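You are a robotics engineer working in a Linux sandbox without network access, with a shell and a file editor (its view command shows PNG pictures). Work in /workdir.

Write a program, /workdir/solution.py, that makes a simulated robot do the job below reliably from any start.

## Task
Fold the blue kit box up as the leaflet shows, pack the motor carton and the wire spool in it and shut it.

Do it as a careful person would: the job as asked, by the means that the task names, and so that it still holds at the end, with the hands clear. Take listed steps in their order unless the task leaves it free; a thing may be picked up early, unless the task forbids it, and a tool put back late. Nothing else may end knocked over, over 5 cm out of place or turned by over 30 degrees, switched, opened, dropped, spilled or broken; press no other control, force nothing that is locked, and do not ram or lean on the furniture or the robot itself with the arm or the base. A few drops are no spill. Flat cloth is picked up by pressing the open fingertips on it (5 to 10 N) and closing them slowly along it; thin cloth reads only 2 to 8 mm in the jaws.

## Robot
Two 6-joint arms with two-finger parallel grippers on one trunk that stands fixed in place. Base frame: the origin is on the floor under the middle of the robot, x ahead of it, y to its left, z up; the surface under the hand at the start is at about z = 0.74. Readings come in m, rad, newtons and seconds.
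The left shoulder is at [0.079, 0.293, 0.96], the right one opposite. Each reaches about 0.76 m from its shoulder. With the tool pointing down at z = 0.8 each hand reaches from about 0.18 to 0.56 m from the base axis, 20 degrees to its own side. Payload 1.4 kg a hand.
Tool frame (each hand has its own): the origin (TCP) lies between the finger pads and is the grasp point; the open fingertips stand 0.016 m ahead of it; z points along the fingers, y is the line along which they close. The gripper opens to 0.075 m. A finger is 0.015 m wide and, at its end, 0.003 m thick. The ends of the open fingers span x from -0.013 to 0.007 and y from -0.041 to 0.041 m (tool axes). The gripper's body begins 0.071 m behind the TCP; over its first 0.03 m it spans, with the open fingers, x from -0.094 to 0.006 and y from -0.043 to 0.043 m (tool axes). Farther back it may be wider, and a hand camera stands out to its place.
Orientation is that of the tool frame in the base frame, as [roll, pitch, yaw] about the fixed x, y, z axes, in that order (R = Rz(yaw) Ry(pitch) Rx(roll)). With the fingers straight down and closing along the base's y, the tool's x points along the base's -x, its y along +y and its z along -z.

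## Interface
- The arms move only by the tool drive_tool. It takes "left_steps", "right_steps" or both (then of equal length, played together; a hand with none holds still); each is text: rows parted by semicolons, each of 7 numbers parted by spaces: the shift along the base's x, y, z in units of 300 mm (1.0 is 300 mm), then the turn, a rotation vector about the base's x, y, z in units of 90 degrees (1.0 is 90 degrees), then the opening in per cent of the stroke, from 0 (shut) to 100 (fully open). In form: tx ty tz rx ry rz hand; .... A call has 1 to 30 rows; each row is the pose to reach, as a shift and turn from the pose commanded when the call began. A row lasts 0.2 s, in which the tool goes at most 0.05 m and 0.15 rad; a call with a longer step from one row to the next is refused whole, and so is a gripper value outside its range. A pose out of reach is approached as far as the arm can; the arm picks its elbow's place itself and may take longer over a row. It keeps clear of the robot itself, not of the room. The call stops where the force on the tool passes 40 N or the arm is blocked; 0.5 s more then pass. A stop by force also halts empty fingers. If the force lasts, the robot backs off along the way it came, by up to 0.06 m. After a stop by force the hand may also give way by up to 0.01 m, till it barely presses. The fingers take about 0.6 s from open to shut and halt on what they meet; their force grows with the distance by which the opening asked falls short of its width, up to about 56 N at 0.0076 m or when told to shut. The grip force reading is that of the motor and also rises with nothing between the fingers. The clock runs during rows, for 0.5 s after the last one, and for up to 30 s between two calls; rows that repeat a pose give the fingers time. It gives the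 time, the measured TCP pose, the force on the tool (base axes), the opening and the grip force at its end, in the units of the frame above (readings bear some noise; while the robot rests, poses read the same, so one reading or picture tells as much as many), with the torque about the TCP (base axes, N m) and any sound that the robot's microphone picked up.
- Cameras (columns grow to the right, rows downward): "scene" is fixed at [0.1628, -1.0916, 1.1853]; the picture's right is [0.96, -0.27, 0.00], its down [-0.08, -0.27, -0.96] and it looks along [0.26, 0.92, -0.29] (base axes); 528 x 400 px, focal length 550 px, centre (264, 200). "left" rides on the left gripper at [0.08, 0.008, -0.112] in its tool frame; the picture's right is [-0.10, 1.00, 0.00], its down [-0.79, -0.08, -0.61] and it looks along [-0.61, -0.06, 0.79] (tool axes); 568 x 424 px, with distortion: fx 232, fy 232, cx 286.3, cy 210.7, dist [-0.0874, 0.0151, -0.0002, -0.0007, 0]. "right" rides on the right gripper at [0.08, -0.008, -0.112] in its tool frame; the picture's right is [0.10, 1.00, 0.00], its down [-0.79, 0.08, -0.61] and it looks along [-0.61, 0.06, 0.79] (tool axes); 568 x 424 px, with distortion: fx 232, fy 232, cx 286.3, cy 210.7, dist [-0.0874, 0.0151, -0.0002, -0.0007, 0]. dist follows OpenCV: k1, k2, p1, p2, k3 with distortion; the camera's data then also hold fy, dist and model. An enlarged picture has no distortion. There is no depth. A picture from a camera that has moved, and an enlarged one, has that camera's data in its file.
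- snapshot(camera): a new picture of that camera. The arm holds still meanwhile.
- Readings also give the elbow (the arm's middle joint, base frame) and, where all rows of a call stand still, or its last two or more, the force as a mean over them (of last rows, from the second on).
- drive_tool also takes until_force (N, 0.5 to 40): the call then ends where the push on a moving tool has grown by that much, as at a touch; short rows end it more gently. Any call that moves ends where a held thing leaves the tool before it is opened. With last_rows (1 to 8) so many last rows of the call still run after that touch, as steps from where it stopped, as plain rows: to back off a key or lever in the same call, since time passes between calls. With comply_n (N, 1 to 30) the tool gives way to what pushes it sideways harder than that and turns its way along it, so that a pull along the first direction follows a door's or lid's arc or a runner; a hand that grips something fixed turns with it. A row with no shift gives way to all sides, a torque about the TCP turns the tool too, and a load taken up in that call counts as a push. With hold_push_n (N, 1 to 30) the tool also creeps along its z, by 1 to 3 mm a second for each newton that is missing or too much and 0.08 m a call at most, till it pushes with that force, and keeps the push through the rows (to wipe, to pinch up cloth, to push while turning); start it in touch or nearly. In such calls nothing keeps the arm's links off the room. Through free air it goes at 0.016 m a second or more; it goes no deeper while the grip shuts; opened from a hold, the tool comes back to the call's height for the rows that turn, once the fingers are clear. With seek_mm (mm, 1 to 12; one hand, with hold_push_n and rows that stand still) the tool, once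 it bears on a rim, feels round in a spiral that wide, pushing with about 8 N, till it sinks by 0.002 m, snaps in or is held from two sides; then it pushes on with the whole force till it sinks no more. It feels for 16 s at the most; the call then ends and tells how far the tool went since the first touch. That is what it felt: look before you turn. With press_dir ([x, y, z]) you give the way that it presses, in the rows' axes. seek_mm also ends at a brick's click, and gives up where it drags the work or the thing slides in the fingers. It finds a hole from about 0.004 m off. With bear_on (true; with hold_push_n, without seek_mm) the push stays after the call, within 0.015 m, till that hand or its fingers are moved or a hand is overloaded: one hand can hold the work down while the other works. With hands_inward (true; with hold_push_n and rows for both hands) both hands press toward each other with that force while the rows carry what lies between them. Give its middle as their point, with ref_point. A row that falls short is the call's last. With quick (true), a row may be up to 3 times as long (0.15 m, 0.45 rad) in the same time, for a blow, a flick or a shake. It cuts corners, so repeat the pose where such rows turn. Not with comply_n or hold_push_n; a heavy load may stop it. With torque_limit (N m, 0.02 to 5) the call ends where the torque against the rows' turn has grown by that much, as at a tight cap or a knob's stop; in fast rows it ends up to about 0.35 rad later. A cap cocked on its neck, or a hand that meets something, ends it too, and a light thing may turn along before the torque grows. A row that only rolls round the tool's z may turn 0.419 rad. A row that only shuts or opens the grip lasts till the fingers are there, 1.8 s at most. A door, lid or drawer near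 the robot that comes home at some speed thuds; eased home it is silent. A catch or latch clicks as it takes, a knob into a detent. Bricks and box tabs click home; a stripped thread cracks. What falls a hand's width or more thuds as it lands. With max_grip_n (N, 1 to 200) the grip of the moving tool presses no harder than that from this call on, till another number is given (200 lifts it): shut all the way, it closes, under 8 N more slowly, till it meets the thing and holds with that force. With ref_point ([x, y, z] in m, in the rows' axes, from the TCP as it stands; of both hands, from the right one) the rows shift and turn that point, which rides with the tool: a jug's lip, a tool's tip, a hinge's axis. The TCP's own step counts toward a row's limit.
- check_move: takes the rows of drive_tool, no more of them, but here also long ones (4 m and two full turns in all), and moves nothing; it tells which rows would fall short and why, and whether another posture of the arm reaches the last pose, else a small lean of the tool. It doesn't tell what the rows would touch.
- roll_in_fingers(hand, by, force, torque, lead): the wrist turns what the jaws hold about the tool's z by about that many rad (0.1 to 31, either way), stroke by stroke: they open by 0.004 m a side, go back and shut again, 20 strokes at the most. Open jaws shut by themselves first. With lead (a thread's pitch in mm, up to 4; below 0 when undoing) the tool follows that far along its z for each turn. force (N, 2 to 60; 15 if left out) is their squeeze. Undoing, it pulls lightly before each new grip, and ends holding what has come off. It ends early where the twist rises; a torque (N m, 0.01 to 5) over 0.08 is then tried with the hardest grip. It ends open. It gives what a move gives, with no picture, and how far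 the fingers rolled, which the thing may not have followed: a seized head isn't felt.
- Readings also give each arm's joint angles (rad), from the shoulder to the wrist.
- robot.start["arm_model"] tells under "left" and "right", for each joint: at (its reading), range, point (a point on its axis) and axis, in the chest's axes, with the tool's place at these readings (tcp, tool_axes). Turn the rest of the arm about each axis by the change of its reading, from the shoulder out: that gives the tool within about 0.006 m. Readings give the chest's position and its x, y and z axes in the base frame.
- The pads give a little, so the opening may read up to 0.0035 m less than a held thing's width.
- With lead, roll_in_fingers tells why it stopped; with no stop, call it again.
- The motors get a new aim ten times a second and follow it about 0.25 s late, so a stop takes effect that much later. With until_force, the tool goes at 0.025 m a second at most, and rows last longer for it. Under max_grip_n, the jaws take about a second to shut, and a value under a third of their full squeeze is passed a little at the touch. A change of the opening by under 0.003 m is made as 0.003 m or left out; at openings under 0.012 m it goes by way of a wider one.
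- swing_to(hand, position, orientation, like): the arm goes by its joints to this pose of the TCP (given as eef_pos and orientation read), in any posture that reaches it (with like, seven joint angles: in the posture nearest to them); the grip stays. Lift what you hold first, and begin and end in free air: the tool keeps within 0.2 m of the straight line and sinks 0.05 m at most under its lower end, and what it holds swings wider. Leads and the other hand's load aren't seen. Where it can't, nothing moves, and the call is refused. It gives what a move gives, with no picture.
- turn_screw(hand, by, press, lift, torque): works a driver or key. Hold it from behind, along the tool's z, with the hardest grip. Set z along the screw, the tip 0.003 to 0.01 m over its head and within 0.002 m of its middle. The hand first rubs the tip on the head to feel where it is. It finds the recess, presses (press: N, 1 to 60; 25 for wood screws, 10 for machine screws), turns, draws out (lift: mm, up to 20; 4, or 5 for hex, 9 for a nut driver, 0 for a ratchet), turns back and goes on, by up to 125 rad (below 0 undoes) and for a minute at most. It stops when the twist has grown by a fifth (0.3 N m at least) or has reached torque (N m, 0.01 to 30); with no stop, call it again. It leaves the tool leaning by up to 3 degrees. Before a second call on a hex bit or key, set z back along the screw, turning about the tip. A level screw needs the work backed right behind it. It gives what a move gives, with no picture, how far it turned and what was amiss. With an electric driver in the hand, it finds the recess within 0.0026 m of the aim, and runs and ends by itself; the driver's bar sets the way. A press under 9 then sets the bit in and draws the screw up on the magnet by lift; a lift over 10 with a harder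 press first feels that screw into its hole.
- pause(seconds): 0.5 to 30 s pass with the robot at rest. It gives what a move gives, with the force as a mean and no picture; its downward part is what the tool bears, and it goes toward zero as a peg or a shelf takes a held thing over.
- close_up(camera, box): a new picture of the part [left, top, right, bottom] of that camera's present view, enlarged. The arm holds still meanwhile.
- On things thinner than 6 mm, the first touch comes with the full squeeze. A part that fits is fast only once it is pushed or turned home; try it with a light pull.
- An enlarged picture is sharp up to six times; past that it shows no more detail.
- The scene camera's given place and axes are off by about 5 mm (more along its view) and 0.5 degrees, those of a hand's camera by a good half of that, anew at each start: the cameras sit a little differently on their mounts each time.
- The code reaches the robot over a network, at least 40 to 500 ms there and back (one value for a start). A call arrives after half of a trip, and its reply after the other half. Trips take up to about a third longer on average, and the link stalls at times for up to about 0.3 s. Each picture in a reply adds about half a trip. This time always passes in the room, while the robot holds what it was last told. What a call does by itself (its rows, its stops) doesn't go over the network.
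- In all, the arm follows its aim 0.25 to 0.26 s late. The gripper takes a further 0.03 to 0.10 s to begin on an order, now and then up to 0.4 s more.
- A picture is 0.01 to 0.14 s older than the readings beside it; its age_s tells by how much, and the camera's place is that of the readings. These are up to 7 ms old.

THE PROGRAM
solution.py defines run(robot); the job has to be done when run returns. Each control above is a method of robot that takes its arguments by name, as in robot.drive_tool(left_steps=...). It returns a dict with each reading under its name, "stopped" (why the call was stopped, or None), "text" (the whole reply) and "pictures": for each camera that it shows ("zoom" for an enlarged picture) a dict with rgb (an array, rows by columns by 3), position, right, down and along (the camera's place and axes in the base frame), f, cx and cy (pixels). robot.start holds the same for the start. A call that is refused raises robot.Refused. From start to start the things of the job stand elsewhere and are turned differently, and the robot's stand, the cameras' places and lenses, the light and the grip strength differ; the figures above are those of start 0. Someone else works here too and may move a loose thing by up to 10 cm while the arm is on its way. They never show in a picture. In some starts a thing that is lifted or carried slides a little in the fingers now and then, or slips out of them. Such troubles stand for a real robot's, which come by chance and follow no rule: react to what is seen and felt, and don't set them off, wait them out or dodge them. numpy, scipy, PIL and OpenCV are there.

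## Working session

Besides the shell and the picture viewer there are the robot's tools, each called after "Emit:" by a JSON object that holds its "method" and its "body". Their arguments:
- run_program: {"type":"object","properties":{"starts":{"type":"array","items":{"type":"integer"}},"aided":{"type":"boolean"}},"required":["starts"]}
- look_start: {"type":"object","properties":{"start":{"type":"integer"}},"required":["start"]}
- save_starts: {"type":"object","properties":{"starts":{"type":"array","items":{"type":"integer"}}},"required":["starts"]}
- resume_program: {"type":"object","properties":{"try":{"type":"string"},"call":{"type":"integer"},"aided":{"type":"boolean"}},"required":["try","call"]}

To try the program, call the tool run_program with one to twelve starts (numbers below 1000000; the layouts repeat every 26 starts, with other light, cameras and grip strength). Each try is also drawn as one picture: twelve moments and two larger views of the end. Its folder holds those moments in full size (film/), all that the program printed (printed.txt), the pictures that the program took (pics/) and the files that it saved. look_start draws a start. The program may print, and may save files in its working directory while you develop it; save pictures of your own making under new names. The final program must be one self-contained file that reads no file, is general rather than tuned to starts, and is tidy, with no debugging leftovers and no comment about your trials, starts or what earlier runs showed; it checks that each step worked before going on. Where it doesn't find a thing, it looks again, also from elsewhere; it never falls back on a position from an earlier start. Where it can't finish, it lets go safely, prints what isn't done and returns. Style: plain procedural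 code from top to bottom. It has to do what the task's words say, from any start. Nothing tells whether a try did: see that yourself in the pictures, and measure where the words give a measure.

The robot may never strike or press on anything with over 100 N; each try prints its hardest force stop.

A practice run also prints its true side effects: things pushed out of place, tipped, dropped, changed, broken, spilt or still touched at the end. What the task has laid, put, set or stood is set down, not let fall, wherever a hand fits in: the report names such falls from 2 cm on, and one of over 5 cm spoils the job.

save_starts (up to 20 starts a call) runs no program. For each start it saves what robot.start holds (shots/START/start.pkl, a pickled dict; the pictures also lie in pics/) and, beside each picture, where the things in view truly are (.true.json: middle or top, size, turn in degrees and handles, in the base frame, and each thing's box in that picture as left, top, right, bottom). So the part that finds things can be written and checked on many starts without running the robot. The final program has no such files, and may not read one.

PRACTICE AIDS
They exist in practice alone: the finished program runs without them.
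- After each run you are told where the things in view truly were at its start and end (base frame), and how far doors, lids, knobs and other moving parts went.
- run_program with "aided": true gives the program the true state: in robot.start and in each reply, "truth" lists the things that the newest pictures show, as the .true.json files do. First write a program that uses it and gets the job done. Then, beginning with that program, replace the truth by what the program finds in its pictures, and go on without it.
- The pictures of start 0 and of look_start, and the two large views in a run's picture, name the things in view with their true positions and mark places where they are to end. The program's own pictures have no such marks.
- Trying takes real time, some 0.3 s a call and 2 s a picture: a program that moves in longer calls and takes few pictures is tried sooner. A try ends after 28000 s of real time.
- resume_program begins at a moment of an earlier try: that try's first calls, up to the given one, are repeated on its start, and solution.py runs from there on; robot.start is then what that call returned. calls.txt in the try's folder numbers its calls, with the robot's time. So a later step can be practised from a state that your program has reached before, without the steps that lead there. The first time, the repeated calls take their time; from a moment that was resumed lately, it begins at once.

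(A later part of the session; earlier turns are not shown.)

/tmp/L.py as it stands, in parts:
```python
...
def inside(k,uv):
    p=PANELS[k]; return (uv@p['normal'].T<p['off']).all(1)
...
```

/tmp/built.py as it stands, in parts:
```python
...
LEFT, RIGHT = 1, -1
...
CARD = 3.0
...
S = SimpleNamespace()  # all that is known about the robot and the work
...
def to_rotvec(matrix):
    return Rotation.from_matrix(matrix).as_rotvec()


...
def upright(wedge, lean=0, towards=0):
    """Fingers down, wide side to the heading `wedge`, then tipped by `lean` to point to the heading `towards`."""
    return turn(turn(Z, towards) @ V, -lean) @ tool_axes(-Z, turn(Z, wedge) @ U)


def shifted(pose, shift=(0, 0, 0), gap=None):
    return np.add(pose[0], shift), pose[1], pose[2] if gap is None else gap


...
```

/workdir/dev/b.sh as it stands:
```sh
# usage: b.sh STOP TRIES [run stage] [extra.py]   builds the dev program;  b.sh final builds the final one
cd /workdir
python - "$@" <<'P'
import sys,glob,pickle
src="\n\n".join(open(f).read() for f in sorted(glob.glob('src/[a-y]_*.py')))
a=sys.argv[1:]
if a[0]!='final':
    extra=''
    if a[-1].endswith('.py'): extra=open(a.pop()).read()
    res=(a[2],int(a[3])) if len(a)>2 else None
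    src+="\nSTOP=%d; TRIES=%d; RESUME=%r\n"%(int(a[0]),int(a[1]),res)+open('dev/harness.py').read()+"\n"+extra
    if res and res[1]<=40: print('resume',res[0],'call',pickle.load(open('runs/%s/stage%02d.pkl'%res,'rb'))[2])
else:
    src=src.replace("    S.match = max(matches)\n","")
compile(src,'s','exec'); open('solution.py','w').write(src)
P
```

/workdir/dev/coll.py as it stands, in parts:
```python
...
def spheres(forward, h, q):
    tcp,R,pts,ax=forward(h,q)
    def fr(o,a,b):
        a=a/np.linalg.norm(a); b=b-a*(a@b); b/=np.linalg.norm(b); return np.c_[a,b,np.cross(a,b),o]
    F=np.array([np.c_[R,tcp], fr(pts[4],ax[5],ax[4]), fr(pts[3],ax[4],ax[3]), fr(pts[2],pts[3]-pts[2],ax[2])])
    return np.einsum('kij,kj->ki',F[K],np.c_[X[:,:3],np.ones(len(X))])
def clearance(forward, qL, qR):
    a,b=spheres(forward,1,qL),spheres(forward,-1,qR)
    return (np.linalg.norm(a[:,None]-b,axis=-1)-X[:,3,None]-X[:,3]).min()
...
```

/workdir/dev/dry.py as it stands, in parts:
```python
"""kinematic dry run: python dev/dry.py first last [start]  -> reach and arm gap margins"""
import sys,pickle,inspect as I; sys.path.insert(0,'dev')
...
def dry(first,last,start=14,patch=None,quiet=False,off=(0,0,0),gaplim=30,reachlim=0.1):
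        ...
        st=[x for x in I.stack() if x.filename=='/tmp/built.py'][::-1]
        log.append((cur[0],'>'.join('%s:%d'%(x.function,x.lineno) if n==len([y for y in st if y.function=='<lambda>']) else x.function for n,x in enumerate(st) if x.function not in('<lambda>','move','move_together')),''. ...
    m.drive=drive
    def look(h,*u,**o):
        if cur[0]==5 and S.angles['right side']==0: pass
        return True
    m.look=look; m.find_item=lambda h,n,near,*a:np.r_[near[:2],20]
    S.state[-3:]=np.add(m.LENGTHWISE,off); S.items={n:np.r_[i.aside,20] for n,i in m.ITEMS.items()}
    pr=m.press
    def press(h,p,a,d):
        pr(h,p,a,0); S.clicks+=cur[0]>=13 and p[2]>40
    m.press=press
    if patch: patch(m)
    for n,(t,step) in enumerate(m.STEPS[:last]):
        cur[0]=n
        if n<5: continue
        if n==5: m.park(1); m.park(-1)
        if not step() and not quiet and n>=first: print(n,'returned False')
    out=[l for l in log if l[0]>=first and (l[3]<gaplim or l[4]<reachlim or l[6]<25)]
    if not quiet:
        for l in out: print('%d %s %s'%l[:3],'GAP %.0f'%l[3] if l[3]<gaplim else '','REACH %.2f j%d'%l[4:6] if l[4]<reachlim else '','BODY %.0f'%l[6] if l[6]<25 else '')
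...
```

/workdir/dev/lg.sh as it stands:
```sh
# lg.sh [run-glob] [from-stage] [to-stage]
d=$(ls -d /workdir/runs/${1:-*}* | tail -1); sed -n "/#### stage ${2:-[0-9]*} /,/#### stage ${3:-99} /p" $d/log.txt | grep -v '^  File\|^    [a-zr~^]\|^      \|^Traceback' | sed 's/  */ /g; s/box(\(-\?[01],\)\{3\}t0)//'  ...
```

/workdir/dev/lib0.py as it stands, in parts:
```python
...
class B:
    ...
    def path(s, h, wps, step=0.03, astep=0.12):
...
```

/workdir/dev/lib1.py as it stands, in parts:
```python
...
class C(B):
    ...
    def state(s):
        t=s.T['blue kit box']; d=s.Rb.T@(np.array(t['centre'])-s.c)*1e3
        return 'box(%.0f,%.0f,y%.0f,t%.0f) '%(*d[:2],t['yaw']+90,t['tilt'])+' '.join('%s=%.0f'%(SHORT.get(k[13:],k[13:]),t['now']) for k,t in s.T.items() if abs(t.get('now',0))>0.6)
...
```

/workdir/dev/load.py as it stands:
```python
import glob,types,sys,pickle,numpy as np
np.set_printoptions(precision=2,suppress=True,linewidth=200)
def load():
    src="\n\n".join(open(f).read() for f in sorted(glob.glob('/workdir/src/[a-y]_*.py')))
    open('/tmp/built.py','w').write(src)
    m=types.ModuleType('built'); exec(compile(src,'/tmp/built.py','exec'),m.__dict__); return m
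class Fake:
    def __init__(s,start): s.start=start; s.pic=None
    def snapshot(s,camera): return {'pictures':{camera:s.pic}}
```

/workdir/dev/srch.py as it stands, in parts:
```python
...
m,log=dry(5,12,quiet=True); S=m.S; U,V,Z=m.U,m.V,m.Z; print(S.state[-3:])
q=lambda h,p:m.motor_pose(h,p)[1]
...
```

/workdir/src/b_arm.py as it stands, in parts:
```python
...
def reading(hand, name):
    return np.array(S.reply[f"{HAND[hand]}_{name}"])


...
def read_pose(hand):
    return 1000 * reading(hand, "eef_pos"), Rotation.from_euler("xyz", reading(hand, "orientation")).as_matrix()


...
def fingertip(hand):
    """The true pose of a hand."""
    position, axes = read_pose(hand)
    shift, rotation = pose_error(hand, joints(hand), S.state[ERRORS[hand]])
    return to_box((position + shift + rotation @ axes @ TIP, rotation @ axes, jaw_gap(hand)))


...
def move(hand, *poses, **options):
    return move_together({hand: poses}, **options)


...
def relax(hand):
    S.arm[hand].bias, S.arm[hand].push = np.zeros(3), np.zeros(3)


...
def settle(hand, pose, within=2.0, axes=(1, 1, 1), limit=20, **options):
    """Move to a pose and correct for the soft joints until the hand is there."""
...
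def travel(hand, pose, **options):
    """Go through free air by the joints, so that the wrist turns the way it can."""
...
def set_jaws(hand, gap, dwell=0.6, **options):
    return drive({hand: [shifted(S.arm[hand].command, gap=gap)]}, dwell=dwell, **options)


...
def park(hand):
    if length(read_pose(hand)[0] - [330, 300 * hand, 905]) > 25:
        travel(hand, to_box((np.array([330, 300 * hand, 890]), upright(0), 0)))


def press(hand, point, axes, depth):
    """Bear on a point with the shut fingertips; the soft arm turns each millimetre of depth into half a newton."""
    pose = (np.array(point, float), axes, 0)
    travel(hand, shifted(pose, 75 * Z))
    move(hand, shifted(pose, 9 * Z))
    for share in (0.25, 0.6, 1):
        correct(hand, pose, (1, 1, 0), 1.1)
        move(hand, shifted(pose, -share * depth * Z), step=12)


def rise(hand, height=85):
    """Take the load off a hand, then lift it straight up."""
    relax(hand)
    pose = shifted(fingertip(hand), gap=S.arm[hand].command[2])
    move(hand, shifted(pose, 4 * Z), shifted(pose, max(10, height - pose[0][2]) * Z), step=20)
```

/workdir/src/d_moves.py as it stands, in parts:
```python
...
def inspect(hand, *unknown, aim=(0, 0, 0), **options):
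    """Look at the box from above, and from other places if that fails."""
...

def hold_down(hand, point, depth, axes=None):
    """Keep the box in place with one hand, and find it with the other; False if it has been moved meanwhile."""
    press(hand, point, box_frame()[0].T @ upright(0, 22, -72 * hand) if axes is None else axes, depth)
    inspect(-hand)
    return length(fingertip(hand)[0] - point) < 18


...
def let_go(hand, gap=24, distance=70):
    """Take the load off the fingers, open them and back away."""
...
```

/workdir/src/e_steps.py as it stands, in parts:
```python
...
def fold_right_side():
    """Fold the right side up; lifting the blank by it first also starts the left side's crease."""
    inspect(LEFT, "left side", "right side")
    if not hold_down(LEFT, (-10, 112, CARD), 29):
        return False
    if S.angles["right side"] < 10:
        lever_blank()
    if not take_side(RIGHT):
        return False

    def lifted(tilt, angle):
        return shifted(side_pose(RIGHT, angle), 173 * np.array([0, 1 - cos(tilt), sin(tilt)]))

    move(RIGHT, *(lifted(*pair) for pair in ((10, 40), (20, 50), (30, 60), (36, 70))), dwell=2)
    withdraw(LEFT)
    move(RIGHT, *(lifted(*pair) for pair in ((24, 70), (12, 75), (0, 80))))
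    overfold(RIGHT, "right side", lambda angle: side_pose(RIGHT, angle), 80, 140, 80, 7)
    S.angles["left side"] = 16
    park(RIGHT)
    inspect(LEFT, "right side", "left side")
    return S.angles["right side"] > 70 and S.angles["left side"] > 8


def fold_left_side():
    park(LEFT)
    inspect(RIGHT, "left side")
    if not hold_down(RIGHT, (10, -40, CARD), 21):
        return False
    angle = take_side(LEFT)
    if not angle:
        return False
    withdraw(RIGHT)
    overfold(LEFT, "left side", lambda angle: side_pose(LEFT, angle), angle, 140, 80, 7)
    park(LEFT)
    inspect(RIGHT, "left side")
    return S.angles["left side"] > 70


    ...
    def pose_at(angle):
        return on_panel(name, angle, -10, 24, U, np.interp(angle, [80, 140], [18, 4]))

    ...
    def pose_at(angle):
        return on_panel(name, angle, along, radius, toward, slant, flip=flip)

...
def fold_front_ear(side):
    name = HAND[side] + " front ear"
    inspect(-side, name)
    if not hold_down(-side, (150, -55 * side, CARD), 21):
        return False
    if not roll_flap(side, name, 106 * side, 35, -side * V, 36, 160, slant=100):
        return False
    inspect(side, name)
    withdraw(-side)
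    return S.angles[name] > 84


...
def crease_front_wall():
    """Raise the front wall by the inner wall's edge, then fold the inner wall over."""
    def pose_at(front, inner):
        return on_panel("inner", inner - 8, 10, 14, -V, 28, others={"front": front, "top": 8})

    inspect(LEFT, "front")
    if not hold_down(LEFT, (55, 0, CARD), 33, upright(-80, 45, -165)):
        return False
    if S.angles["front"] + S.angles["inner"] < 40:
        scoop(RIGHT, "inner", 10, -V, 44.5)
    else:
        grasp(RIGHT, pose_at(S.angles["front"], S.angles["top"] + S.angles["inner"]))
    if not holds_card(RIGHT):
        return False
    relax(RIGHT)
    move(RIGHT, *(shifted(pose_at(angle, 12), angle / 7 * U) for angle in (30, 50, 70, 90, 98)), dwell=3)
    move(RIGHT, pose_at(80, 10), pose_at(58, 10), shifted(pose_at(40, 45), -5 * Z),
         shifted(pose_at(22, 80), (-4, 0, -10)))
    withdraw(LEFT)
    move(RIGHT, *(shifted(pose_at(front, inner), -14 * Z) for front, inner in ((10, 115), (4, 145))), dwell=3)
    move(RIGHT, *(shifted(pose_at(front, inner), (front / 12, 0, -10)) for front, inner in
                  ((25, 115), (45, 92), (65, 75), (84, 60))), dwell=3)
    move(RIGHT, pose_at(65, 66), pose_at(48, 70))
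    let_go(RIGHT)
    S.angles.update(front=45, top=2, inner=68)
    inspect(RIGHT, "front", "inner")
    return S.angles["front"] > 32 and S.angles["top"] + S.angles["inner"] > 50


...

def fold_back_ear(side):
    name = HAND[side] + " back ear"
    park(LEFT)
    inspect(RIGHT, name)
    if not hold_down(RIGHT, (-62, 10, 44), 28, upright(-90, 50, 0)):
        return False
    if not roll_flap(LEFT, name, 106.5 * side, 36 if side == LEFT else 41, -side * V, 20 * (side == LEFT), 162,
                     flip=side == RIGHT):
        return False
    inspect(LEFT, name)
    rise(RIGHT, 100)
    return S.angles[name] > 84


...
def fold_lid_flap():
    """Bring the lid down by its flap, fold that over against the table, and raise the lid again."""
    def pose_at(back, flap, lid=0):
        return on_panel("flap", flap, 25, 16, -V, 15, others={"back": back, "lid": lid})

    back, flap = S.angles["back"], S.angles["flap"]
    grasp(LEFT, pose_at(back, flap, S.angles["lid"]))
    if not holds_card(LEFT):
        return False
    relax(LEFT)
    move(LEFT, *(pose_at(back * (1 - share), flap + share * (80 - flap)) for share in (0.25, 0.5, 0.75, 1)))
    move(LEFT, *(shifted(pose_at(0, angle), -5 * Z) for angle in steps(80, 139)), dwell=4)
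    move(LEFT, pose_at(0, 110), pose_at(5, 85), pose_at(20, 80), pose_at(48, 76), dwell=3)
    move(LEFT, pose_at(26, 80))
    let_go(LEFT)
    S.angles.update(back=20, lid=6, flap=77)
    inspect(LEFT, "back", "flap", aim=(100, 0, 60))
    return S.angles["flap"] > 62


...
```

```bash
cd /workdir; python - <<'E'
p='src/b_arm.py'; s=open(p).read()
a=s.index('def press('); b=s.index('def rise(')
s=s[:a]+'''def press(hand, point, axes, force):
    """Come down on a point with the shut fingertips, and bear on it."""
    pose = (np.array(point, float), axes, 0)
    travel(hand, shifted(pose, 75 * Z))
    settle(hand, shifted(pose, 8 * Z), 3)
    push(hand, pose, -force * Z)


'''+s[b:]
open(p,'w').write(s)
p='src/d_moves.py'; s=open(p).read()
s=s.replace('def hold_down(hand, point, depth, axes=None):','def hold_down(hand, point, axes=None, force=12):').replace('if axes is None else axes, depth)','if axes is None else axes, force)')
open(p,'w').write(s)
p='src/e_steps.py'; s=open(p).read()
s=s.replace('hold_down(LEFT, (-10, 112, CARD), 29)','hold_down(LEFT, (-10, 112, CARD), force=14)')
s=s.replace('hold_down(RIGHT, (10, -40, CARD), 21)','hold_down(RIGHT, (10, -40, CARD))')
s=s.replace('hold_down(-side, (150, -55 * side, CARD), 21)','hold_down(-side, (150, -55 * side, CARD))')
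s=s.replace('hold_down(LEFT, (55, 0, CARD), 33, upright(-80, 45, -165))','hold_down(LEFT, (55, 0, CARD), upright(-80, 45, -165))')
s=s.replace('hold_down(RIGHT, (-62, 10, 44), 28, upright(-90, 50, 0))','hold_down(RIGHT, (-62, 10, 44), upright(-90, 50, 0))')
a=s.index('    move(RIGHT, *(shifted(pose_at(front, inner), (front / 12'); b=s.index('def fold_back_ear')
s=s[:a]+'''    move(RIGHT, pose_at(22, 105), pose_at(35, 72))
    let_go(RIGHT)
    S.angles.update(front=35, top=2, inner=65)
    inspect(RIGHT, "front", "inner")
    return S.angles["front"] > 28 and S.angles["top"] + S.angles["inner"] > 50


def straddle(u, z, lean, gap):
    """The open right hand astride the front wall, given by the tip of the finger that comes to be inside."""
    axes = upright(-90, lean, 0)
    return np.array([u, -38, z]) - gap / 2 * axes[:, 1], axes, gap


def press_tabs_home():
    """Bear on the ridge of the rolled wall, harder and harder, while the right hand keeps it loosely together."""
    ridge = np.array([-67, 70, 50]), upright(150, 35, -90), 0
    beside = np.array([10, 140, 120]), upright(-150, 40, -120), 0
    move(LEFT, beside)
    travel(LEFT, shifted(ridge, (0, 40, 60)))
    look(LEFT, tipped=1)
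    settle(LEFT, shifted(ridge, 7 * Z), 1.5)
    set_jaws(RIGHT, 0, max_grip_n=1)
    for force in (4, 14, 24, 29, 32, 35):
        push(LEFT, ridge, -force * Z, dwell=force / 20)
        if force > 30 and not S.clicks:
            push(RIGHT, shifted(fingertip(RIGHT), gap=0), -9 * Z, dwell=1)
        if S.clicks or fingertip(LEFT)[0][2] < 25:
            break
    rise(LEFT, 100)
    move(LEFT, beside)


def lock_front_wall():
    """Curl the wall over the ears between the open jaws, then press its top down until the tabs click home."""
    curl = [straddle(*row) for row in (
        (-100, 62, 46, 54), (-80, 61, 46, 54), (-60, 60, 46, 54), (-41, 52, 46, 54), (-41, 46, 42, 50),
        (-42.5, 40.5, 37, 45), (-44, 35, 32, 40), (-47.5, 29.5, 27, 35), (-51, 25, 22, 30), (-55, 21, 17, 25),
        (-61.5, 16, 7, 17), (-67, 14, 0, 11))]
    inspect(LEFT)
    if not hold_down(LEFT, (55, 0, CARD), upright(-80, 45, -165)):
        return False
    travel(RIGHT, straddle(-130, 120, 46, 54))
    move(RIGHT, straddle(-125, 62, 46, 54))
    for pose in curl:
        settle(RIGHT, pose, 3, (1, 0, 1), limit=45, step=20)
    set_jaws(RIGHT, 0, 1)
    push(RIGHT, shifted(fingertip(RIGHT), gap=0), -4 * Z, dwell=1, max_grip_n=3)
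    rise(LEFT)
    S.angles.update({"front": 90, "top": 55, "inner": 125, "left side": 89, "right side": 89,
                     "left front ear": 90, "right front ear": 90})
    for _ in range(2):
        if not S.clicks:
            press_tabs_home()
    park(LEFT)
    if not S.clicks:
        relax(RIGHT)
        move(RIGHT, *curl[::-1], straddle(-130, 70, 46, 54), straddle(-130, 120, 46, 54), step=8, max_grip_n=200)
        S.angles.update(front=50, top=30, inner=75)
        return False
    let_go(RIGHT, 40, 85)
    S.angles.update(top=82, inner=98)
    return True


'''+s[b:]
open(p,'w').write(s)
p='dev/dry.py'; s=open(p).read()
a=s.index('    pr=m.press'); b=s.index('    if patch')
s=s[:a]+'''    pu=m.push
    def push(h,p,f,**o):
        S.clicks+=cur[0]>=13 and p[0][2]>40; return pu(h,p,0*np.array(f),**o)
    m.push=push
'''+s[b:]
open(p,'w').write(s)
E
python dev/dry.py 12 25; sh dev/b.sh 16 1 066_start14 12
```

```text
13 lock_front_wall:1222>press_tabs_home>travel l GAP 28  BODY -2
13 lock_front_wall:1222>press_tabs_home>settle l GAP 28  BODY 0
13 lock_front_wall:1222>press_tabs_home>set_jaws r GAP 28  
13 lock_front_wall:1222>press_tabs_home>push l GAP 29  
13 lock_front_wall:1222>press_tabs_home>rise l GAP 23  
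13 lock_front_wall:1222>press_tabs_home l GAP 15  BODY 25
15 fold_back_ear:1240>roll_flap>overfold l  REACH -0.44 j9 
17 fold_wing:1279>roll_flap>grasp>travel l  REACH -0.06 j5 
17 fold_wing:1279>roll_flap>grasp>settle l  REACH 0.04 j5 BODY 11
17 fold_wing:1279>roll_flap>grasp>set_jaws l   BODY 11
18 fold_wing:1279>roll_flap>overfold l  REACH 0.01 j5 
19 fold_lid_flap:1297 l  REACH -0.01 j3 
24 shut_lid:1359 l GAP 19  
resume 066_start14 call 252
```

```bash
cd /workdir; cat > /tmp/s1.py <<'E'
import sys; sys.path.insert(0,'dev')
from srch import *
m.S.state[-3:]=405,-20,88
for w,l,t in ((150,35,-90),(150,30,-90),(150,30,-105),(160,30,-120),(180,30,-135),(-165,30,-135),(135,30,-105),(135,25,-105),(-150,30,-105)):
    p=(np.array([-67,70,50.]),m.upright(w,l,t),0); qq=q(1,p); s=spheres(m.forward,1,qq)
    a,b=s[:24,0]-168,s[:24,2]-868; d=np.hypot(np.maximum(a,0),np.maximum(b,0))+np.minimum(np.maximum(a,b),0)-X[:24,3]
    print(w,l,t,qq,'body %.0f'%d.min(),d.argmin(),s[d.argmin()],X[d.argmin()],'gap %.0f'%clearance(m.forward,qq,q(-1,m.straddle(-67,14,0,9))))
E
python /tmp/s1.py
```

```text
[405. -20.  88.]
150 35 -90 [ 1.23  0.83  1.56  0.49  2.12 -0.97] body 27 5 [ 200.91 -126.54  816.52] [-84.43 -58.8  -78.15   6.24] gap 30
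150 30 -90 [ 1.2   0.83  1.51  0.57  2.04 -0.98] body 29 5 [ 203.59 -126.45  827.74] [-84.43 -58.8  -78.15   6.24] gap 23
150 30 -105 [ 1.18  0.73  1.69  0.36  1.96 -1.02] body 29 5 [ 203.39 -117.13  834.85] [-84.43 -58.8  -78.15   6.24] gap 15
160 30 -120 [ 1.13  0.66  1.79  0.23  1.83 -0.88] body 38 5 [ 212.06 -121.67  852.61] [-84.43 -58.8  -78.15   6.24] gap 7
180 30 -135 [ 1.05  0.62  1.81  0.19  1.67 -0.58] body 66 5 [ 238.09 -132.99  883.41] [-84.43 -58.8  -78.15   6.24] gap 25
-165 30 -135 [ 1.02  0.62  1.79  0.2   1.66 -0.34] body 75 3 [251.43 -82.86 848.39] [ -8.39 -60.86 -62.63   8.53] gap 31
135 30 -105 [ 1.19  0.71  1.74  0.33  1.96 -1.27] body 24 5 [197.88 -91.89 827.21] [-84.43 -58.8  -78.15   6.24] gap 25
135 25 -105 [ 1.16  0.73  1.66  0.45  1.89 -1.27] body 27 5 [201.36 -92.71 838.17] [-84.43 -58.8  -78.15   6.24] gap 20
-150 30 -105 [ 1.1   0.73  1.59  0.43  1.93 -0.05] body 35 12 [188.23  17.62 857.39] [ 120.89  -39.16 -126.69  -14.35] gap 23
```

```bash
cd /workdir; sed -i 's/travel(LEFT, shifted(ridge, (0, 40, 60)))/travel(LEFT, shifted(ridge, (0, 12, 45)))/; s/    rise(LEFT, 100)\n    move(LEFT, beside)/XX/' src/e_steps.py; python - <<'E'
p='/workdir/src/e_steps.py'; s=open(p).read()
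s=s.replace('''    rise(LEFT, 100)
    move(LEFT, beside)
''','''    relax(LEFT)
    move(LEFT, shifted(ridge, 5 * Z), shifted(ridge, (0, 12, 45)), step=20)
    travel(LEFT, beside)
''')
open(p,'w').write(s)
E
python dev/dry.py 13 14; sh dev/b.sh 16 1 066_start14 12
```

```text
13 lock_front_wall:1223>press_tabs_home>travel l GAP 24  BODY 15
13 lock_front_wall:1223>press_tabs_home>settle l GAP 28  BODY 21
13 lock_front_wall:1223>press_tabs_home>set_jaws r GAP 28  
13 lock_front_wall:1223>press_tabs_home>push l GAP 29  
13 lock_front_wall:1223>press_tabs_home l GAP 28  BODY 15
13 lock_front_wall:1223>press_tabs_home>travel l GAP 24  BODY 15
resume 066_start14 call 252
```

Emit:
{"method": "resume_program", "body": {"try": "066_start14", "call": 252, "aided": true}}

```text
start 14: the program ran to its end; ended at 618 s after 112 calls; force stops 1, the hardest at 40 N; side effects: none; picture: runs/073_start14/film.png
truly, at the start (base frame, m): blue kit box middle [0.386, -0.01, 0.741], turned -99.0 degrees; motor carton middle [0.458, 0.267, 0.754], turned 42.0 degrees; blue kit box inside top [0.388, -0.01, 0.743], turned -99.0 degrees; wire spool middle [0.478, -0.206, 0.753], turned -111.0 degrees; blue kit box left front ear middle [0.304, 0.112, 0.741], turned to -0.0 degrees (shut 90.0, open 0.0); blue kit box left side middle [0.403, 0.097, 0.741], turned to 0.0 degrees (shut 90.0, open 0.0); blue kit box left back ear middle [0.499, 0.081, 0.741], turned to 0.0 degrees (shut 90.0, open 0.0); blue kit box front wall middle [0.289, 0.005, 0.741], turned to -0.0 degrees (shut 90.0, open 0.0); blue kit box wall top middle [0.264, 0.009, 0.741], turned to -0.0 degrees (shut 90.0, open 0.0); blue kit box inner wall middle [0.24, 0.013, 0.741],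 turned to -0.0 degrees (shut 90.0, open 0.0); blue kit box back wall middle [0.483, -0.026, 0.741], turned to -0.0 degrees (shut 90.0, open 0.0); blue kit box left lid wing middle [0.593, 0.056, 0.741], turned to 0.0 degrees (shut 90.0, open 0.0); blue kit box right front ear middle [0.27, -0.101, 0.741], turned to -0.0 degrees (shut 90.0, open 0.0); blue kit box right side middle [0.369, -0.117, 0.741], turned to 0.0 degrees (shut 90.0, open 0.0); blue kit box lid middle [0.575, -0.04, 0.741], turned to 0.0 degrees (shut 90.0, open 0.0); blue kit box right back ear middle [0.465, -0.132, 0.741], turned to 0.0 degrees (shut 90.0, open 0.0)
truly, at the end (base frame, m): blue kit box middle [0.41, -0.026, 0.742], turned -4.0 degrees; motor carton middle [0.448, 0.401, 0.754], turned 13.0 degrees; blue kit box inside top [0.41, -0.024, 0.743], turned -4.0 degrees; wire spool middle [0.451, -0.372, 0.753], turned -133.0 degrees; blue kit box lid flap middle [0.427, 0.253, 0.742], turned to 0.1 degrees (shut 90.0, open 0.0); blue kit box inner wall middle [0.402, -0.146, 0.794], turned to 34.6 degrees (shut 90.0, open 0.0); blue kit box left lid wing middle [0.323, 0.174, 0.742], turned to 1.1 degrees (shut 90.0, open 0.0); blue kit box wall top middle [0.403, -0.138, 0.772], turned to -0.7 degrees (shut 90.0, open 0.0); blue kit box lid middle [0.421, 0.165, 0.742], turned to 0.0 degrees (shut 90.0, open 0.0); blue kit box front wall middle [0.404, -0.119, 0.756], turned to 40.5 degrees (shut 90.0, open 0.0); blue kit box left front ear middle [0.342, -0.095, 0.767], turned to 89.9 degrees (shut 90.0, open 0.0); blue kit box left back ear middle [0.321, 0.077, 0.762], turned to -10.2 degrees (shut 90.0, open 0.0); blue kit box right front ear middle [0.468, -0.106, 0.767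], turned to 82.9 degrees (shut 90.0, open 0.0); blue kit box right lid wing middle [0.52, 0.162, 0.742], turned to 0.5 degrees (shut 90.0, open 0.0); blue kit box back wall middle [0.416, 0.072, 0.742], turned to -0.0 degrees (shut 90.0, open 0.0); blue kit box left side middle [0.32, -0.02, 0.763], turned to 80.1 degrees (shut 90.0, open 0.0)
truly, parts that move: blue kit box left front ear turns from 90 (shut) to 0 (open) degrees: -0 at the start, -0 to 104.2 on the way, 89.9 at the end; blue kit box left side turns from 90 (shut) to 0 (open) degrees: 0 at the start, 0 to 92.2 on the way, 80.1 at the end; blue kit box left back ear turns from 90 (shut) to 0 (open) degrees: 0 at the start, -10.3 to 0 on the way, -10.2 at the end; blue kit box front wall turns from 90 (shut) to 0 (open) degrees: -0 at the start, -0 to 90.6 on the way, 40.5 at the end; blue kit box wall top turns from 90 (shut) to 0 (open) degrees: -0 at the start, -5 to 12.4 on the way, -0.7 at the end; blue kit box inner wall turns from 90 (shut) to 0 (open) degrees: -0 at the start, -0 to 114.4 on the way, 34.6 at the end; blue kit box back wall turns from 90 (shut) to 0 (open) degrees: -0 at the start, -0.8 to 4 on the way, -0 at the end; blue kit box left lid wing turns from 90 (shut) to 0 (open) degrees: 0 at the start, 0 to 1.2 on the way, 1.1 at the end
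stage 13 Unfinished('dev limit')
FAILED stage 13 roll the front wall over and lock it call 364
end 13 calls 364 retries ['13 x2']
```

```bash
cd /workdir; sh dev/lg.sh
```

```text
#### stage 12 fold the front wall up call 252 time 431.0 real 0
 253 l travel 82 69 106 > 81 69 106  
LOOK 254 l 427/0.92 ok [410.7 -20. 87.6] err [-0.8 -0.4 -0.6] feL 95/90 fr 9/9 beR -8/-4 cpu0.5
 255 l travel 55 0 78 > 52 0 78  
 256 l 55 0 11 > 53 -1 10 F1,1,2 g0  
 257 l 55 0 3 > 58 2 1 F3,2,15 g0  
 258 r travel -87 62 106 > -87 63 109  
LOOK 259 r 347/0.87 ok [411. -19.4 87.6] err [ 0.5 0.2 -0.6] beR -7/-4 cpu0.3
 260 r travel -193 10 80 > -193 7 84  
 261 r -180 10 40 > -181 9 45 F-1,-0,2 g45  
 262 r -174 10 20 > -175 10 23 F1,1,1 g45  
 263 r -174 10 26 > -175 10 25 F-0,-0,-2 g45  
 264 r -131 10 25 > -134 8 27 F-2,-0,1 g45  fr=12 
 265 r -131 10 25 > -133 8 26 b3,1,0 F-3,0,0 g45  
 266 r -131 10 25 > -133 8 25 b5,3,0 F-4,0,2 g45  
 267 r -131 10 25 > -133 8 24 b7,5,0 F-5,-1,2 g45  fr=10 
 268 r -138 10 9 > -134 9 17 F1,-1,2 g2  top=9 fr=12 in=10 
 269 r -50 10 64 > -69 14 62 F-4,0,-0 g2 box(-1,2,-2,t1) top=11 fr=91 
 270 r -123 10 25 > -120 15 30 F-2,4,4 g2  fr=21 in=67 
 271 l 56 2 85 > 57 4 84 F-1,1,-3 g0  
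 272 l travel 316 94 150 > 316 90 149 box(1,3,-0,t0) 
 273 r -114 10 -1 > -110 8 27 F1,2,8 g2 box(2,5,3,t0) feL=104 top=10 sL=92 fr=26 in=114 
 274 r -113 10 44 > -113 12 44 F2,-1,-2 g2 box(-0,3,1,t1) feL=91 top=2 sL=87 fr=35 in=69 
 275 r -113 12 44 > -114 13 44 F-2,2,-0 g2 box(-0,4,1,t1) 
 276 r jaws 24 > 24.0 box(-0,4,1,t0) in=65
 277 r -95 44 104 > -95 44 102 F-1,0,-1 g24 box(-0,4,1,t0) 
 278 r travel -87 62 106 > -86 64 106 box(-0,4,1,t0) 
LOOK 279 r 424/0.89 ok [406.7 -18.8 88.4] err [0.2 0.7 0.1] fr 34/35 in 64/65 cpu0.7
#### stage 13 roll the front wall over and lock it call 279 time 481.7 real 35
 280 l travel 83 68 106 > 83 71 107  
LOOK 281 l 396/0.83 ok [406.3 -20. 88.4] err [-0.2 -0.4 0.2] feL 95/91 beR -8/-4 cpu0.2
 282 l travel 55 0 78 > 54 4 78  
 283 l 55 0 11 > 54 1 13 F-1,-0,0 g0  
 284 l 55 0 3 > 59 4 1 F1,4,16 g0  
 285 r travel -86 64 106 > -86 64 106  
LOOK 286 r 351/0.85 ok [406.3 -18.6 88.5] err [-0.2 1. 0.2] beR -9/-4 cpu0.3
 287 r travel -149 -38 101 > -151 -38 103  
 288 r -144 -38 43 > -147 -42 46 F-1,1,1 g54  
 289 r -119 -38 43 > -120 -38 42 F-1,3,1 g54  fr=44 in=69 
 290 r -99 -38 42 > -100 -38 43 F-1,-2,-1 g54  fr=58 in=79 
 291 r -79 -38 41 > -82 -38 43 F-1,-1,-1 g54  top=4 fr=72 in=81 
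 292 r -79 -38 41 > -79 -39 43 b3,0,-2 F-2,-4,-0 g54  in=82 
 293 r -60 -38 33 > -64 -40 40 b3,0,-2 F-3,6,3 g54  fr=74 in=87 
 294 r -60 -38 33 > -63 -40 34 b7,-0,-8 F-4,3,4 g54  fr=70 in=94 
 295 r -60 -38 33 > -62 -41 29 b9,-0,-9 F-5,1,3 g54  fr=66 in=96 
 296 r -60 -38 33 > -61 -41 28 b11,-0,-6 F-4,0,1 g54  
 297 r -60 -38 29 > -61 -41 24 b13,-0,-1 F-5,-1,1 g48  top=7 fr=63 in=105 
 298 r -60 -38 29 > -61 -41 24 b14,-0,4 F-4,-2,-1 g48  
 299 r -60 -38 29 > -61 -41 24 b15,0,8 F-5,1,-2 g48  top=1 fr=55 in=71 
 300 r -60 -38 29 > -61 -42 26 b16,0,14 F-4,-1,-2 g48 box(-1,-0,1,t1) in=65 
 301 r -60 -38 27 > -61 -42 28 b18,0,17 F-2,-4,-4 g46 box(-1,-0,1,t3) bk=3 
 302 r -61 -38 24 > -62 -42 29 b18,0,17 F-3,-5,-4 g40 box(-1,-1,1,t4) fr=58 
 303 r -61 -38 24 > -62 -41 28 b18,0,13 F-4,0,-0 g40 box(-1,-1,1,t4) 
 304 r -61 -38 24 > -62 -41 27 b19,0,10 F-4,-1,0 g40 box(-1,-1,1,t4) 
 305 r -61 -38 24 > -61 -41 25 b19,0,7 F-5,-1,1 g40 box(-1,-1,1,t3) 
 306 r -63 -38 22 > -64 -42 21 b19,0,7 F-4,-1,-2 g33 box(0,-1,1,t2) top=-2 fr=62 in=58 
 307 r -65 -38 19 > -65 -42 20 b19,0,7 F-5,-2,-2 g29 box(0,-1,1,t2) fr=67 in=51 
 308 r -67 -38 17 > -67 -42 19 b19,0,7 F-3,1,-1 g24 box(0,-1,1,t3) fr=71 in=44 
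 ! 309 stopped in row 2 (right hand): the held thing left the tool; the commanded pose is now the measured one
 310 r -70 -38 15 > -74 -42 19 b19,0,7 F-1,-1,-1 g17 box(3,-2,-0,t2) top=-1 fr=73 in=40 feR=87 CUT 
 311 r -70 -38 15 > -65 -41 15 b23,0,4 F-7,5,-0 g17 box(3,-2,-0,t0) top=-2 fr=83 in=32 feR=88 bk=1 
 312 r -70 -38 15 > -65 -42 15 b19,0,4 F-3,-2,-1 g17 box(3,-2,-0,t0) 
 313 r -70 -38 15 > -65 -41 15 b14,0,4 F-1,-2,-1 g17 box(3,-2,-0,t0) 
 314 r -72 -38 14 > -72 -41 16 b10,0,4 F-5,2,-1 g10 box(3,-2,-0,t0) fr=85 in=25 
 315 r jaws 0 > 5.1 box(3,-2,-0,t0) top=-5 fr=90 in=16
 316 r -70 -41 18 > -69 -42 17 b10,0,4 F-3,1,1 g6 box(3,-2,-0,t0) top=-3 
 317 l 59 1 85 > 63 6 75 F0,0,-1 g0 box(10,0,-0,t0) 
 318 l 10 140 120 > 13 140 115 F-1,-1,-0 g0 box(10,0,-0,t0) 
 319 l travel -67 82 95 > -59 83 88 box(11,0,-0,t0) 
LOOK 320 l 40/0.35? 49/0.26? FAILED [406.3 -18.6 88.5] err [ -0.2 -11. 0.2] top 55/-4 in 125/17 sR 89/84 beR -9/-4 cpu0.4
 321 l -67 70 57 > -64 78 58 F-0,2,1 g0 box(12,-7,-0,t0) in=18 
 322 l -67 70 57 > -63 75 52 b-3,-7,-1 F6,5,4 g0 box(12,-7,1,t0) fr=89 
 323 l -67 70 57 > -64 74 52 b-6,-12,4 F-1,3,-0 g0 box(12,-8,1,t0) 
 324 l -67 70 57 > -64 73 52 b-9,-16,8 F4,4,1 g0 box(12,-9,1,t0) 
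 325 r jaws 0 > 6.8 box(12,-11,2,t0) 
 326 l -67 70 50 > -66 70 51 b-10,-14,10 F1,5,6 g0 box(11,-11,2,t0) GAP 20
 ! 327 stops so far: 1, the hardest at 40 N | stopped in row 5 (left hand): the force on the tool passed its limit at 40 N (the readings are from after the stop); the com
 ! 328 stops so far: 1, the hardest at 40 N
 328 l -67 70 50 > -64 72 47 b-10,-14,10 F0,1,1 g0 box(12,-12,1,t0) CUT 
 ! 329 stops so far: 1, the hardest at 40 N
 329 l -67 70 50 > -64 77 41 b-10,-14,10 F1,3,24 g0 box(12,-12,1,t1) top=-2 
 ! 330 stops so far: 1, the hardest at 40 N
 330 l -67 70 50 > -62 79 38 b-10,-14,10 F0,1,28 g0 box(12,-12,1,t1) 
 ! 331 stops so far: 1, the hardest at 40 N
 331 l -67 70 50 > -60 80 34 b-10,-14,10 F1,1,30 g0 box(12,-12,1,t1) 
 ! 332 stops so far: 1, the hardest at 40 N
 332 r -61 -50 16 > -61 -51 12 b10,0,4 F-1,-2,8 g8 box(13,-12,1,t1) top=-0 
 ! 333 stops so far: 2, the hardest at 40 N | stopped in row 4 (left hand): the arm was blocked; the commanded pose is now the measured one
 ! 334 stops so far: 2, the hardest at 40 N
 334 l -67 70 50 > -64 75 45 b-10,-14,10 F1,1,2 g0 box(13,-13,1,t0) in=20 CUT GAP 19
 ! 335 stops so far: 2, the hardest at 40 N
 335 r -61 -51 12 > -61 -51 12 b10,0,4 F-3,1,9 g8 box(13,-13,1,t0) GAP 19
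 ! 336 left hand out of reach, approached as far as the arm can: row 4 (row 4: the arm would meet the other arm; short by 0.01 m and 0.0 rad) | stops so far: 2, the harde
 336 l -67 82 95 > -63 88 70 F-1,-0,-1 g0 box(13,-13,1,t0) sL=85 CUT 
 ! 337 left hand out of reach, approached as far as the arm can: row 1 (row 1: the arm would meet the other arm; short by 0.005 m and 0.07 rad) | stops so far: 2, the har
 337 l travel 10 140 120 > -60 91 71 box(13,-13,1,t0) CUT 
 ! 338 left hand out of reach, approached as far as the arm can: row 1 (row 1: the arm would meet the other arm; short by 0.012 m and 0.122 rad) | stops so far: 2, the ha
 338 l 10 140 120 > -60 91 71 F-1,-1,-1 g0 box(13,-13,1,t0) CUT 
 ! 339 left hand out of reach, approached as far as the arm can: row 1 (row 1: the arm would meet the other arm; short by 0.027 m and 0.087 rad) | stops so far: 2, the ha
 339 l travel -67 82 95 > -60 91 71 box(13,-13,1,t0) CUT 
LOOK 340 l 82/0.45? 23/0.15? FAILED [406.3 -18.6 88.5] err [-13.2 -13. -0.8] top 55/-1 sL 89/85 in 125/20 sR 89/84 beR -9/-4 cpu0.3
 ! 341 stops so far: 2, the hardest at 40 N
 341 l -67 70 57 > -68 73 60 F3,2,1 g0 box(13,-13,1,t0) GAP 16
 ! 342 stops so far: 2, the hardest at 40 N
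 342 l -67 70 57 > -67 73 57 b1,-3,-2 F3,3,1 g0 box(13,-13,1,t0) GAP 14
 ! 343 stops so far: 2, the hardest at 40 N
 343 l -67 70 57 > -67 73 57 b1,-6,-3 F1,4,2 g0 box(13,-13,1,t0) GAP 14
 ! 344 stops so far: 2, the hardest at 40 N
 344 l -67 70 57 > -67 73 57 b1,-9,-3 F1,4,1 g0 box(13,-13,1,t0) GAP 14
 ! 345 stops so far: 2, the hardest at 40 N
 345 r jaws 0 > 7.6 box(13,-13,1,t0) 
 ! 346 stops so far: 2, the hardest at 40 N
 346 l -67 70 50 > -67 74 45 b2,-11,-3 F-3,2,3 g0 box(13,-13,1,t0) GAP 19
 ! 347 stops so far: 2, the hardest at 40 N
 347 l -67 70 50 > -67 75 42 b2,-11,-3 F1,3,16 g0 box(13,-13,1,t0) 
 ! 348 stops so far: 2, the hardest at 40 N
 348 l -67 70 50 > -65 76 39 b2,-11,-3 F0,4,26 g0 box(13,-13,1,t0) 
 ! 349 stops so far: 2, the hardest at 40 N
 349 l -67 70 50 > -62 78 34 b2,-11,-3 F0,4,29 g0 box(13,-13,1,t1) 
 ! 350 stops so far: 3, the hardest at 40 N | stopped in row 5 (left hand): the arm was blocked; the commanded pose is now the measured one
 ! 351 stops so far: 3, the hardest at 40 N
 351 l -67 70 50 > -67 74 44 b2,-11,-3 F1,-0,1 g0 box(14,-14,1,t0) CUT GAP 18
 ! 352 stops so far: 3, the hardest at 40 N
 352 r -59 -53 12 > -59 -53 12 b10,0,4 F-3,1,9 g8 box(14,-14,1,t0) GAP 19
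 ! 353 stops so far: 4, the hardest at 40 N | stopped in row 16 (left hand): the arm was blocked; the commanded pose is now the measured one
 ! 354 stops so far: 4, the hardest at 40 N
 354 l -67 70 50 > -63 75 42 b2,-11,-3 F3,1,3 g0 box(15,-15,1,t0) sL=82 CUT 
 ! 355 stops so far: 4, the hardest at 40 N
 355 r -58 -53 12 > -58 -53 12 b10,0,4 F-2,1,10 g8 box(15,-15,1,t0) fr=90 
 ! 356 left hand out of reach, approached as far as the arm can: row 3 (row 3: the arm would meet the other arm; short by 0.004 m and 0.0 rad) | stops so far: 4, the hard
 356 l -67 82 95 > -63 83 59 F-1,-1,-1 g0 box(15,-15,1,t0) sL=80 CUT 
 ! 357 left hand out of reach, approached as far as the arm can: row 1 (row 1: the arm would meet the other arm; short by 0.009 m and 0.105 rad) | stops so far: 4, the ha
 357 l travel 10 140 120 > -64 84 61 box(15,-15,1,t0) CUT 
 ! 358 left hand out of reach, approached as far as the arm can: row 1 (row 1: the arm would meet the other arm; short by 0.028 m and 0.122 rad) | stops so far: 4, the ha
 358 l travel 316 85 150 > -61 84 62 box(15,-15,1,t0) CUT 
 ! 359 stops so far: 4, the hardest at 40 N
 ! 360 stops so far: 4, the hardest at 40 N
 360 r -149 -38 101 > -146 -35 94 F-0,-1,-2 g54 box(-7,-4,-2,t0) fr=40 in=35 feR=83 sR=82 
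 ! 361 stops so far: 4, the hardest at 40 N
 361 l -61 84 85 > -60 85 83 F-2,-0,-1 g0 box(-7,-4,-2,t0) 
 ! 362 stops so far: 4, the hardest at 40 N
 362 l travel 316 85 150 > 317 85 152 box(-7,-4,-2,t0) 
 ! 363 stops so far: 4, the hardest at 40 N
 363 r -147 -35 104 > -147 -33 97 F1,-1,-2 g54 box(-7,-4,-2,t0) 
 ! 364 stops so far: 4, the hardest at 40 N
 364 r travel -283 69 150 > -281 69 146 box(-7,-4,-2,t0) 
#### again 13 call 364
<run_path>.Unfinished: dev limit

#### end 13 call 364 time 617.5 real 133
```

```bash
cd /workdir; cat > dev/pc.py <<'E'
import sys; sys.path.insert(0,'dev')
from load import *
m=load(); S=m.S; np.set_printoptions(precision=1)
f=open(glob.glob('runs/%s*/calls.pkl'%sys.argv[1])[0],'rb'); a,b=int(sys.argv[2]),int(sys.argv[3]); h=int(sys.argv[4])
while True:
    try: n,k=pickle.load(f)
    except EOFError: break
    if a<=n<=b:
        vars(S).update(pickle.loads(k)); p,R=m.read_pose(h); c=S.arm[h].command
        print(n,p,'cmd-read',c[0]-p,np.degrees(m.to_rotvec(c[1]@R.T)),'F',m.reading(h,'force'), (S.reply['stopped'] or '')[:60])
        if len(sys.argv)>5: print([l for l in S.reply['text'].split('\n') if 'stop' in l or 'reach' in l])
E
python dev/pc.py 073 306 319 1; python dev/pc.py 073 326 328 1 t;  python dev/pc.py 073 336 337 1 t; grep -n "swing_to" dev/*.py | head -5
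```

```text
306 [402.7  53.1 753.8] cmd-read [-24.3  28.2 -50.6] [10.9  4.1  1.6] F [-1.6  0.4 14.8] 
307 [402.8  53.1 753.8] cmd-read [-24.4  28.2 -50.6] [10.9  4.1  1.6] F [-2.7  2.4 16.2] 
308 [402.8  53.2 753.8] cmd-read [-24.4  28.1 -50.6] [10.9  4.1  1.6] F [-1.8  1.8 16. ] 
310 [405.2  53.4 753.4] cmd-read [-26.8  27.9 -50.2] [10.6  4.4  1.3] F [-4.1  2.  17.7] 
310 [405.2  53.4 753.4] cmd-read [-26.8  27.9 -50.2] [10.6  4.4  1.3] F [-4.1  2.  17.7] 
311 [404.4  52.5 753.1] cmd-read [-26.   28.8 -49.9] [10.5  4.3  1.4] F [-0.7 -0.2 13.7] 
312 [404.4  52.6 753. ] cmd-read [-26.   28.7 -49.8] [10.5  4.3  1.4] F [-0.6  1.7 14.4] 
313 [404.4  52.6 752.9] cmd-read [-26.   28.7 -49.7] [10.5  4.3  1.4] F [-1.5  0.9 13.8] 
314 [404.4  52.6 752.9] cmd-read [-26.   28.7 -49.7] [10.5  4.3  1.4] F [-1.3  1.4 15.9] 
315 [404.5  52.5 752.9] cmd-read [-26.1  28.8 -49.7] [10.5  4.3  1.4] F [-1.1  2.  15.7] 
316 [404.5  52.5 752.9] cmd-read [-26.1  28.8 -49.7] [10.5  4.3  1.4] F [-1.5  1.6 16. ] 
317 [400.2  56.7 826.9] cmd-read [ 4.6 -3.9  9.4] [-1.6 -0.7 -0.4] F [-0.2  0.1 -0.9] 
318 [260.9   8.5 861.4] cmd-read [ 0.4 -3.1  5.9] [ 0.1  1.8 -1. ] F [ 0.8 -1.3 -0.3] 
319 [316.9 -68.2 837.7] cmd-read [ 1.5 -8.4  7.7] [1.2 0.9 0.7] F [-2.2  5.7  1.3] 
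326 [331.6 -75.4 801.6] cmd-read [  4.   -5.1 -10.2] [0.  2.6 1.2] F [-5.2  1.   6.2] 
[]
328 [328.6 -74.8 798.1] cmd-read [0.8 0.3 0.9] [ 0.2 -0.4  0.1] F [-1.   0.1  0.6] 
['stops so far: 1, the hardest at 40 N']
328 [328.6 -74.8 798.1] cmd-read [0.8 0.3 0.9] [ 0.2 -0.4  0.1] F [-1.   0.1  0.6] 
['stops so far: 1, the hardest at 40 N']
336 [313.  -72.6 820.7] cmd-read [0. 0. 0.] [0. 0. 0.] F [ 0.3 -0.8 -0.6] 
['left hand out of reach, approached as far as the arm can: row 4 (row 4: the arm would meet the other arm; short by 0.01 m and 0.0 rad)', 'stops so far: 2, the hardest at 40 N']
337 [309.9 -69.  822. ] cmd-read [0. 0. 0.] [0. 0. 0.] F [ 1.8 -1.5 -0.6] 
['left hand out of reach, approached as far as the arm can: row 1 (row 1: the arm would meet the other arm; short by 0.005 m and 0.07 rad)', 'stops so far: 2, the hardest at 40 N']
```

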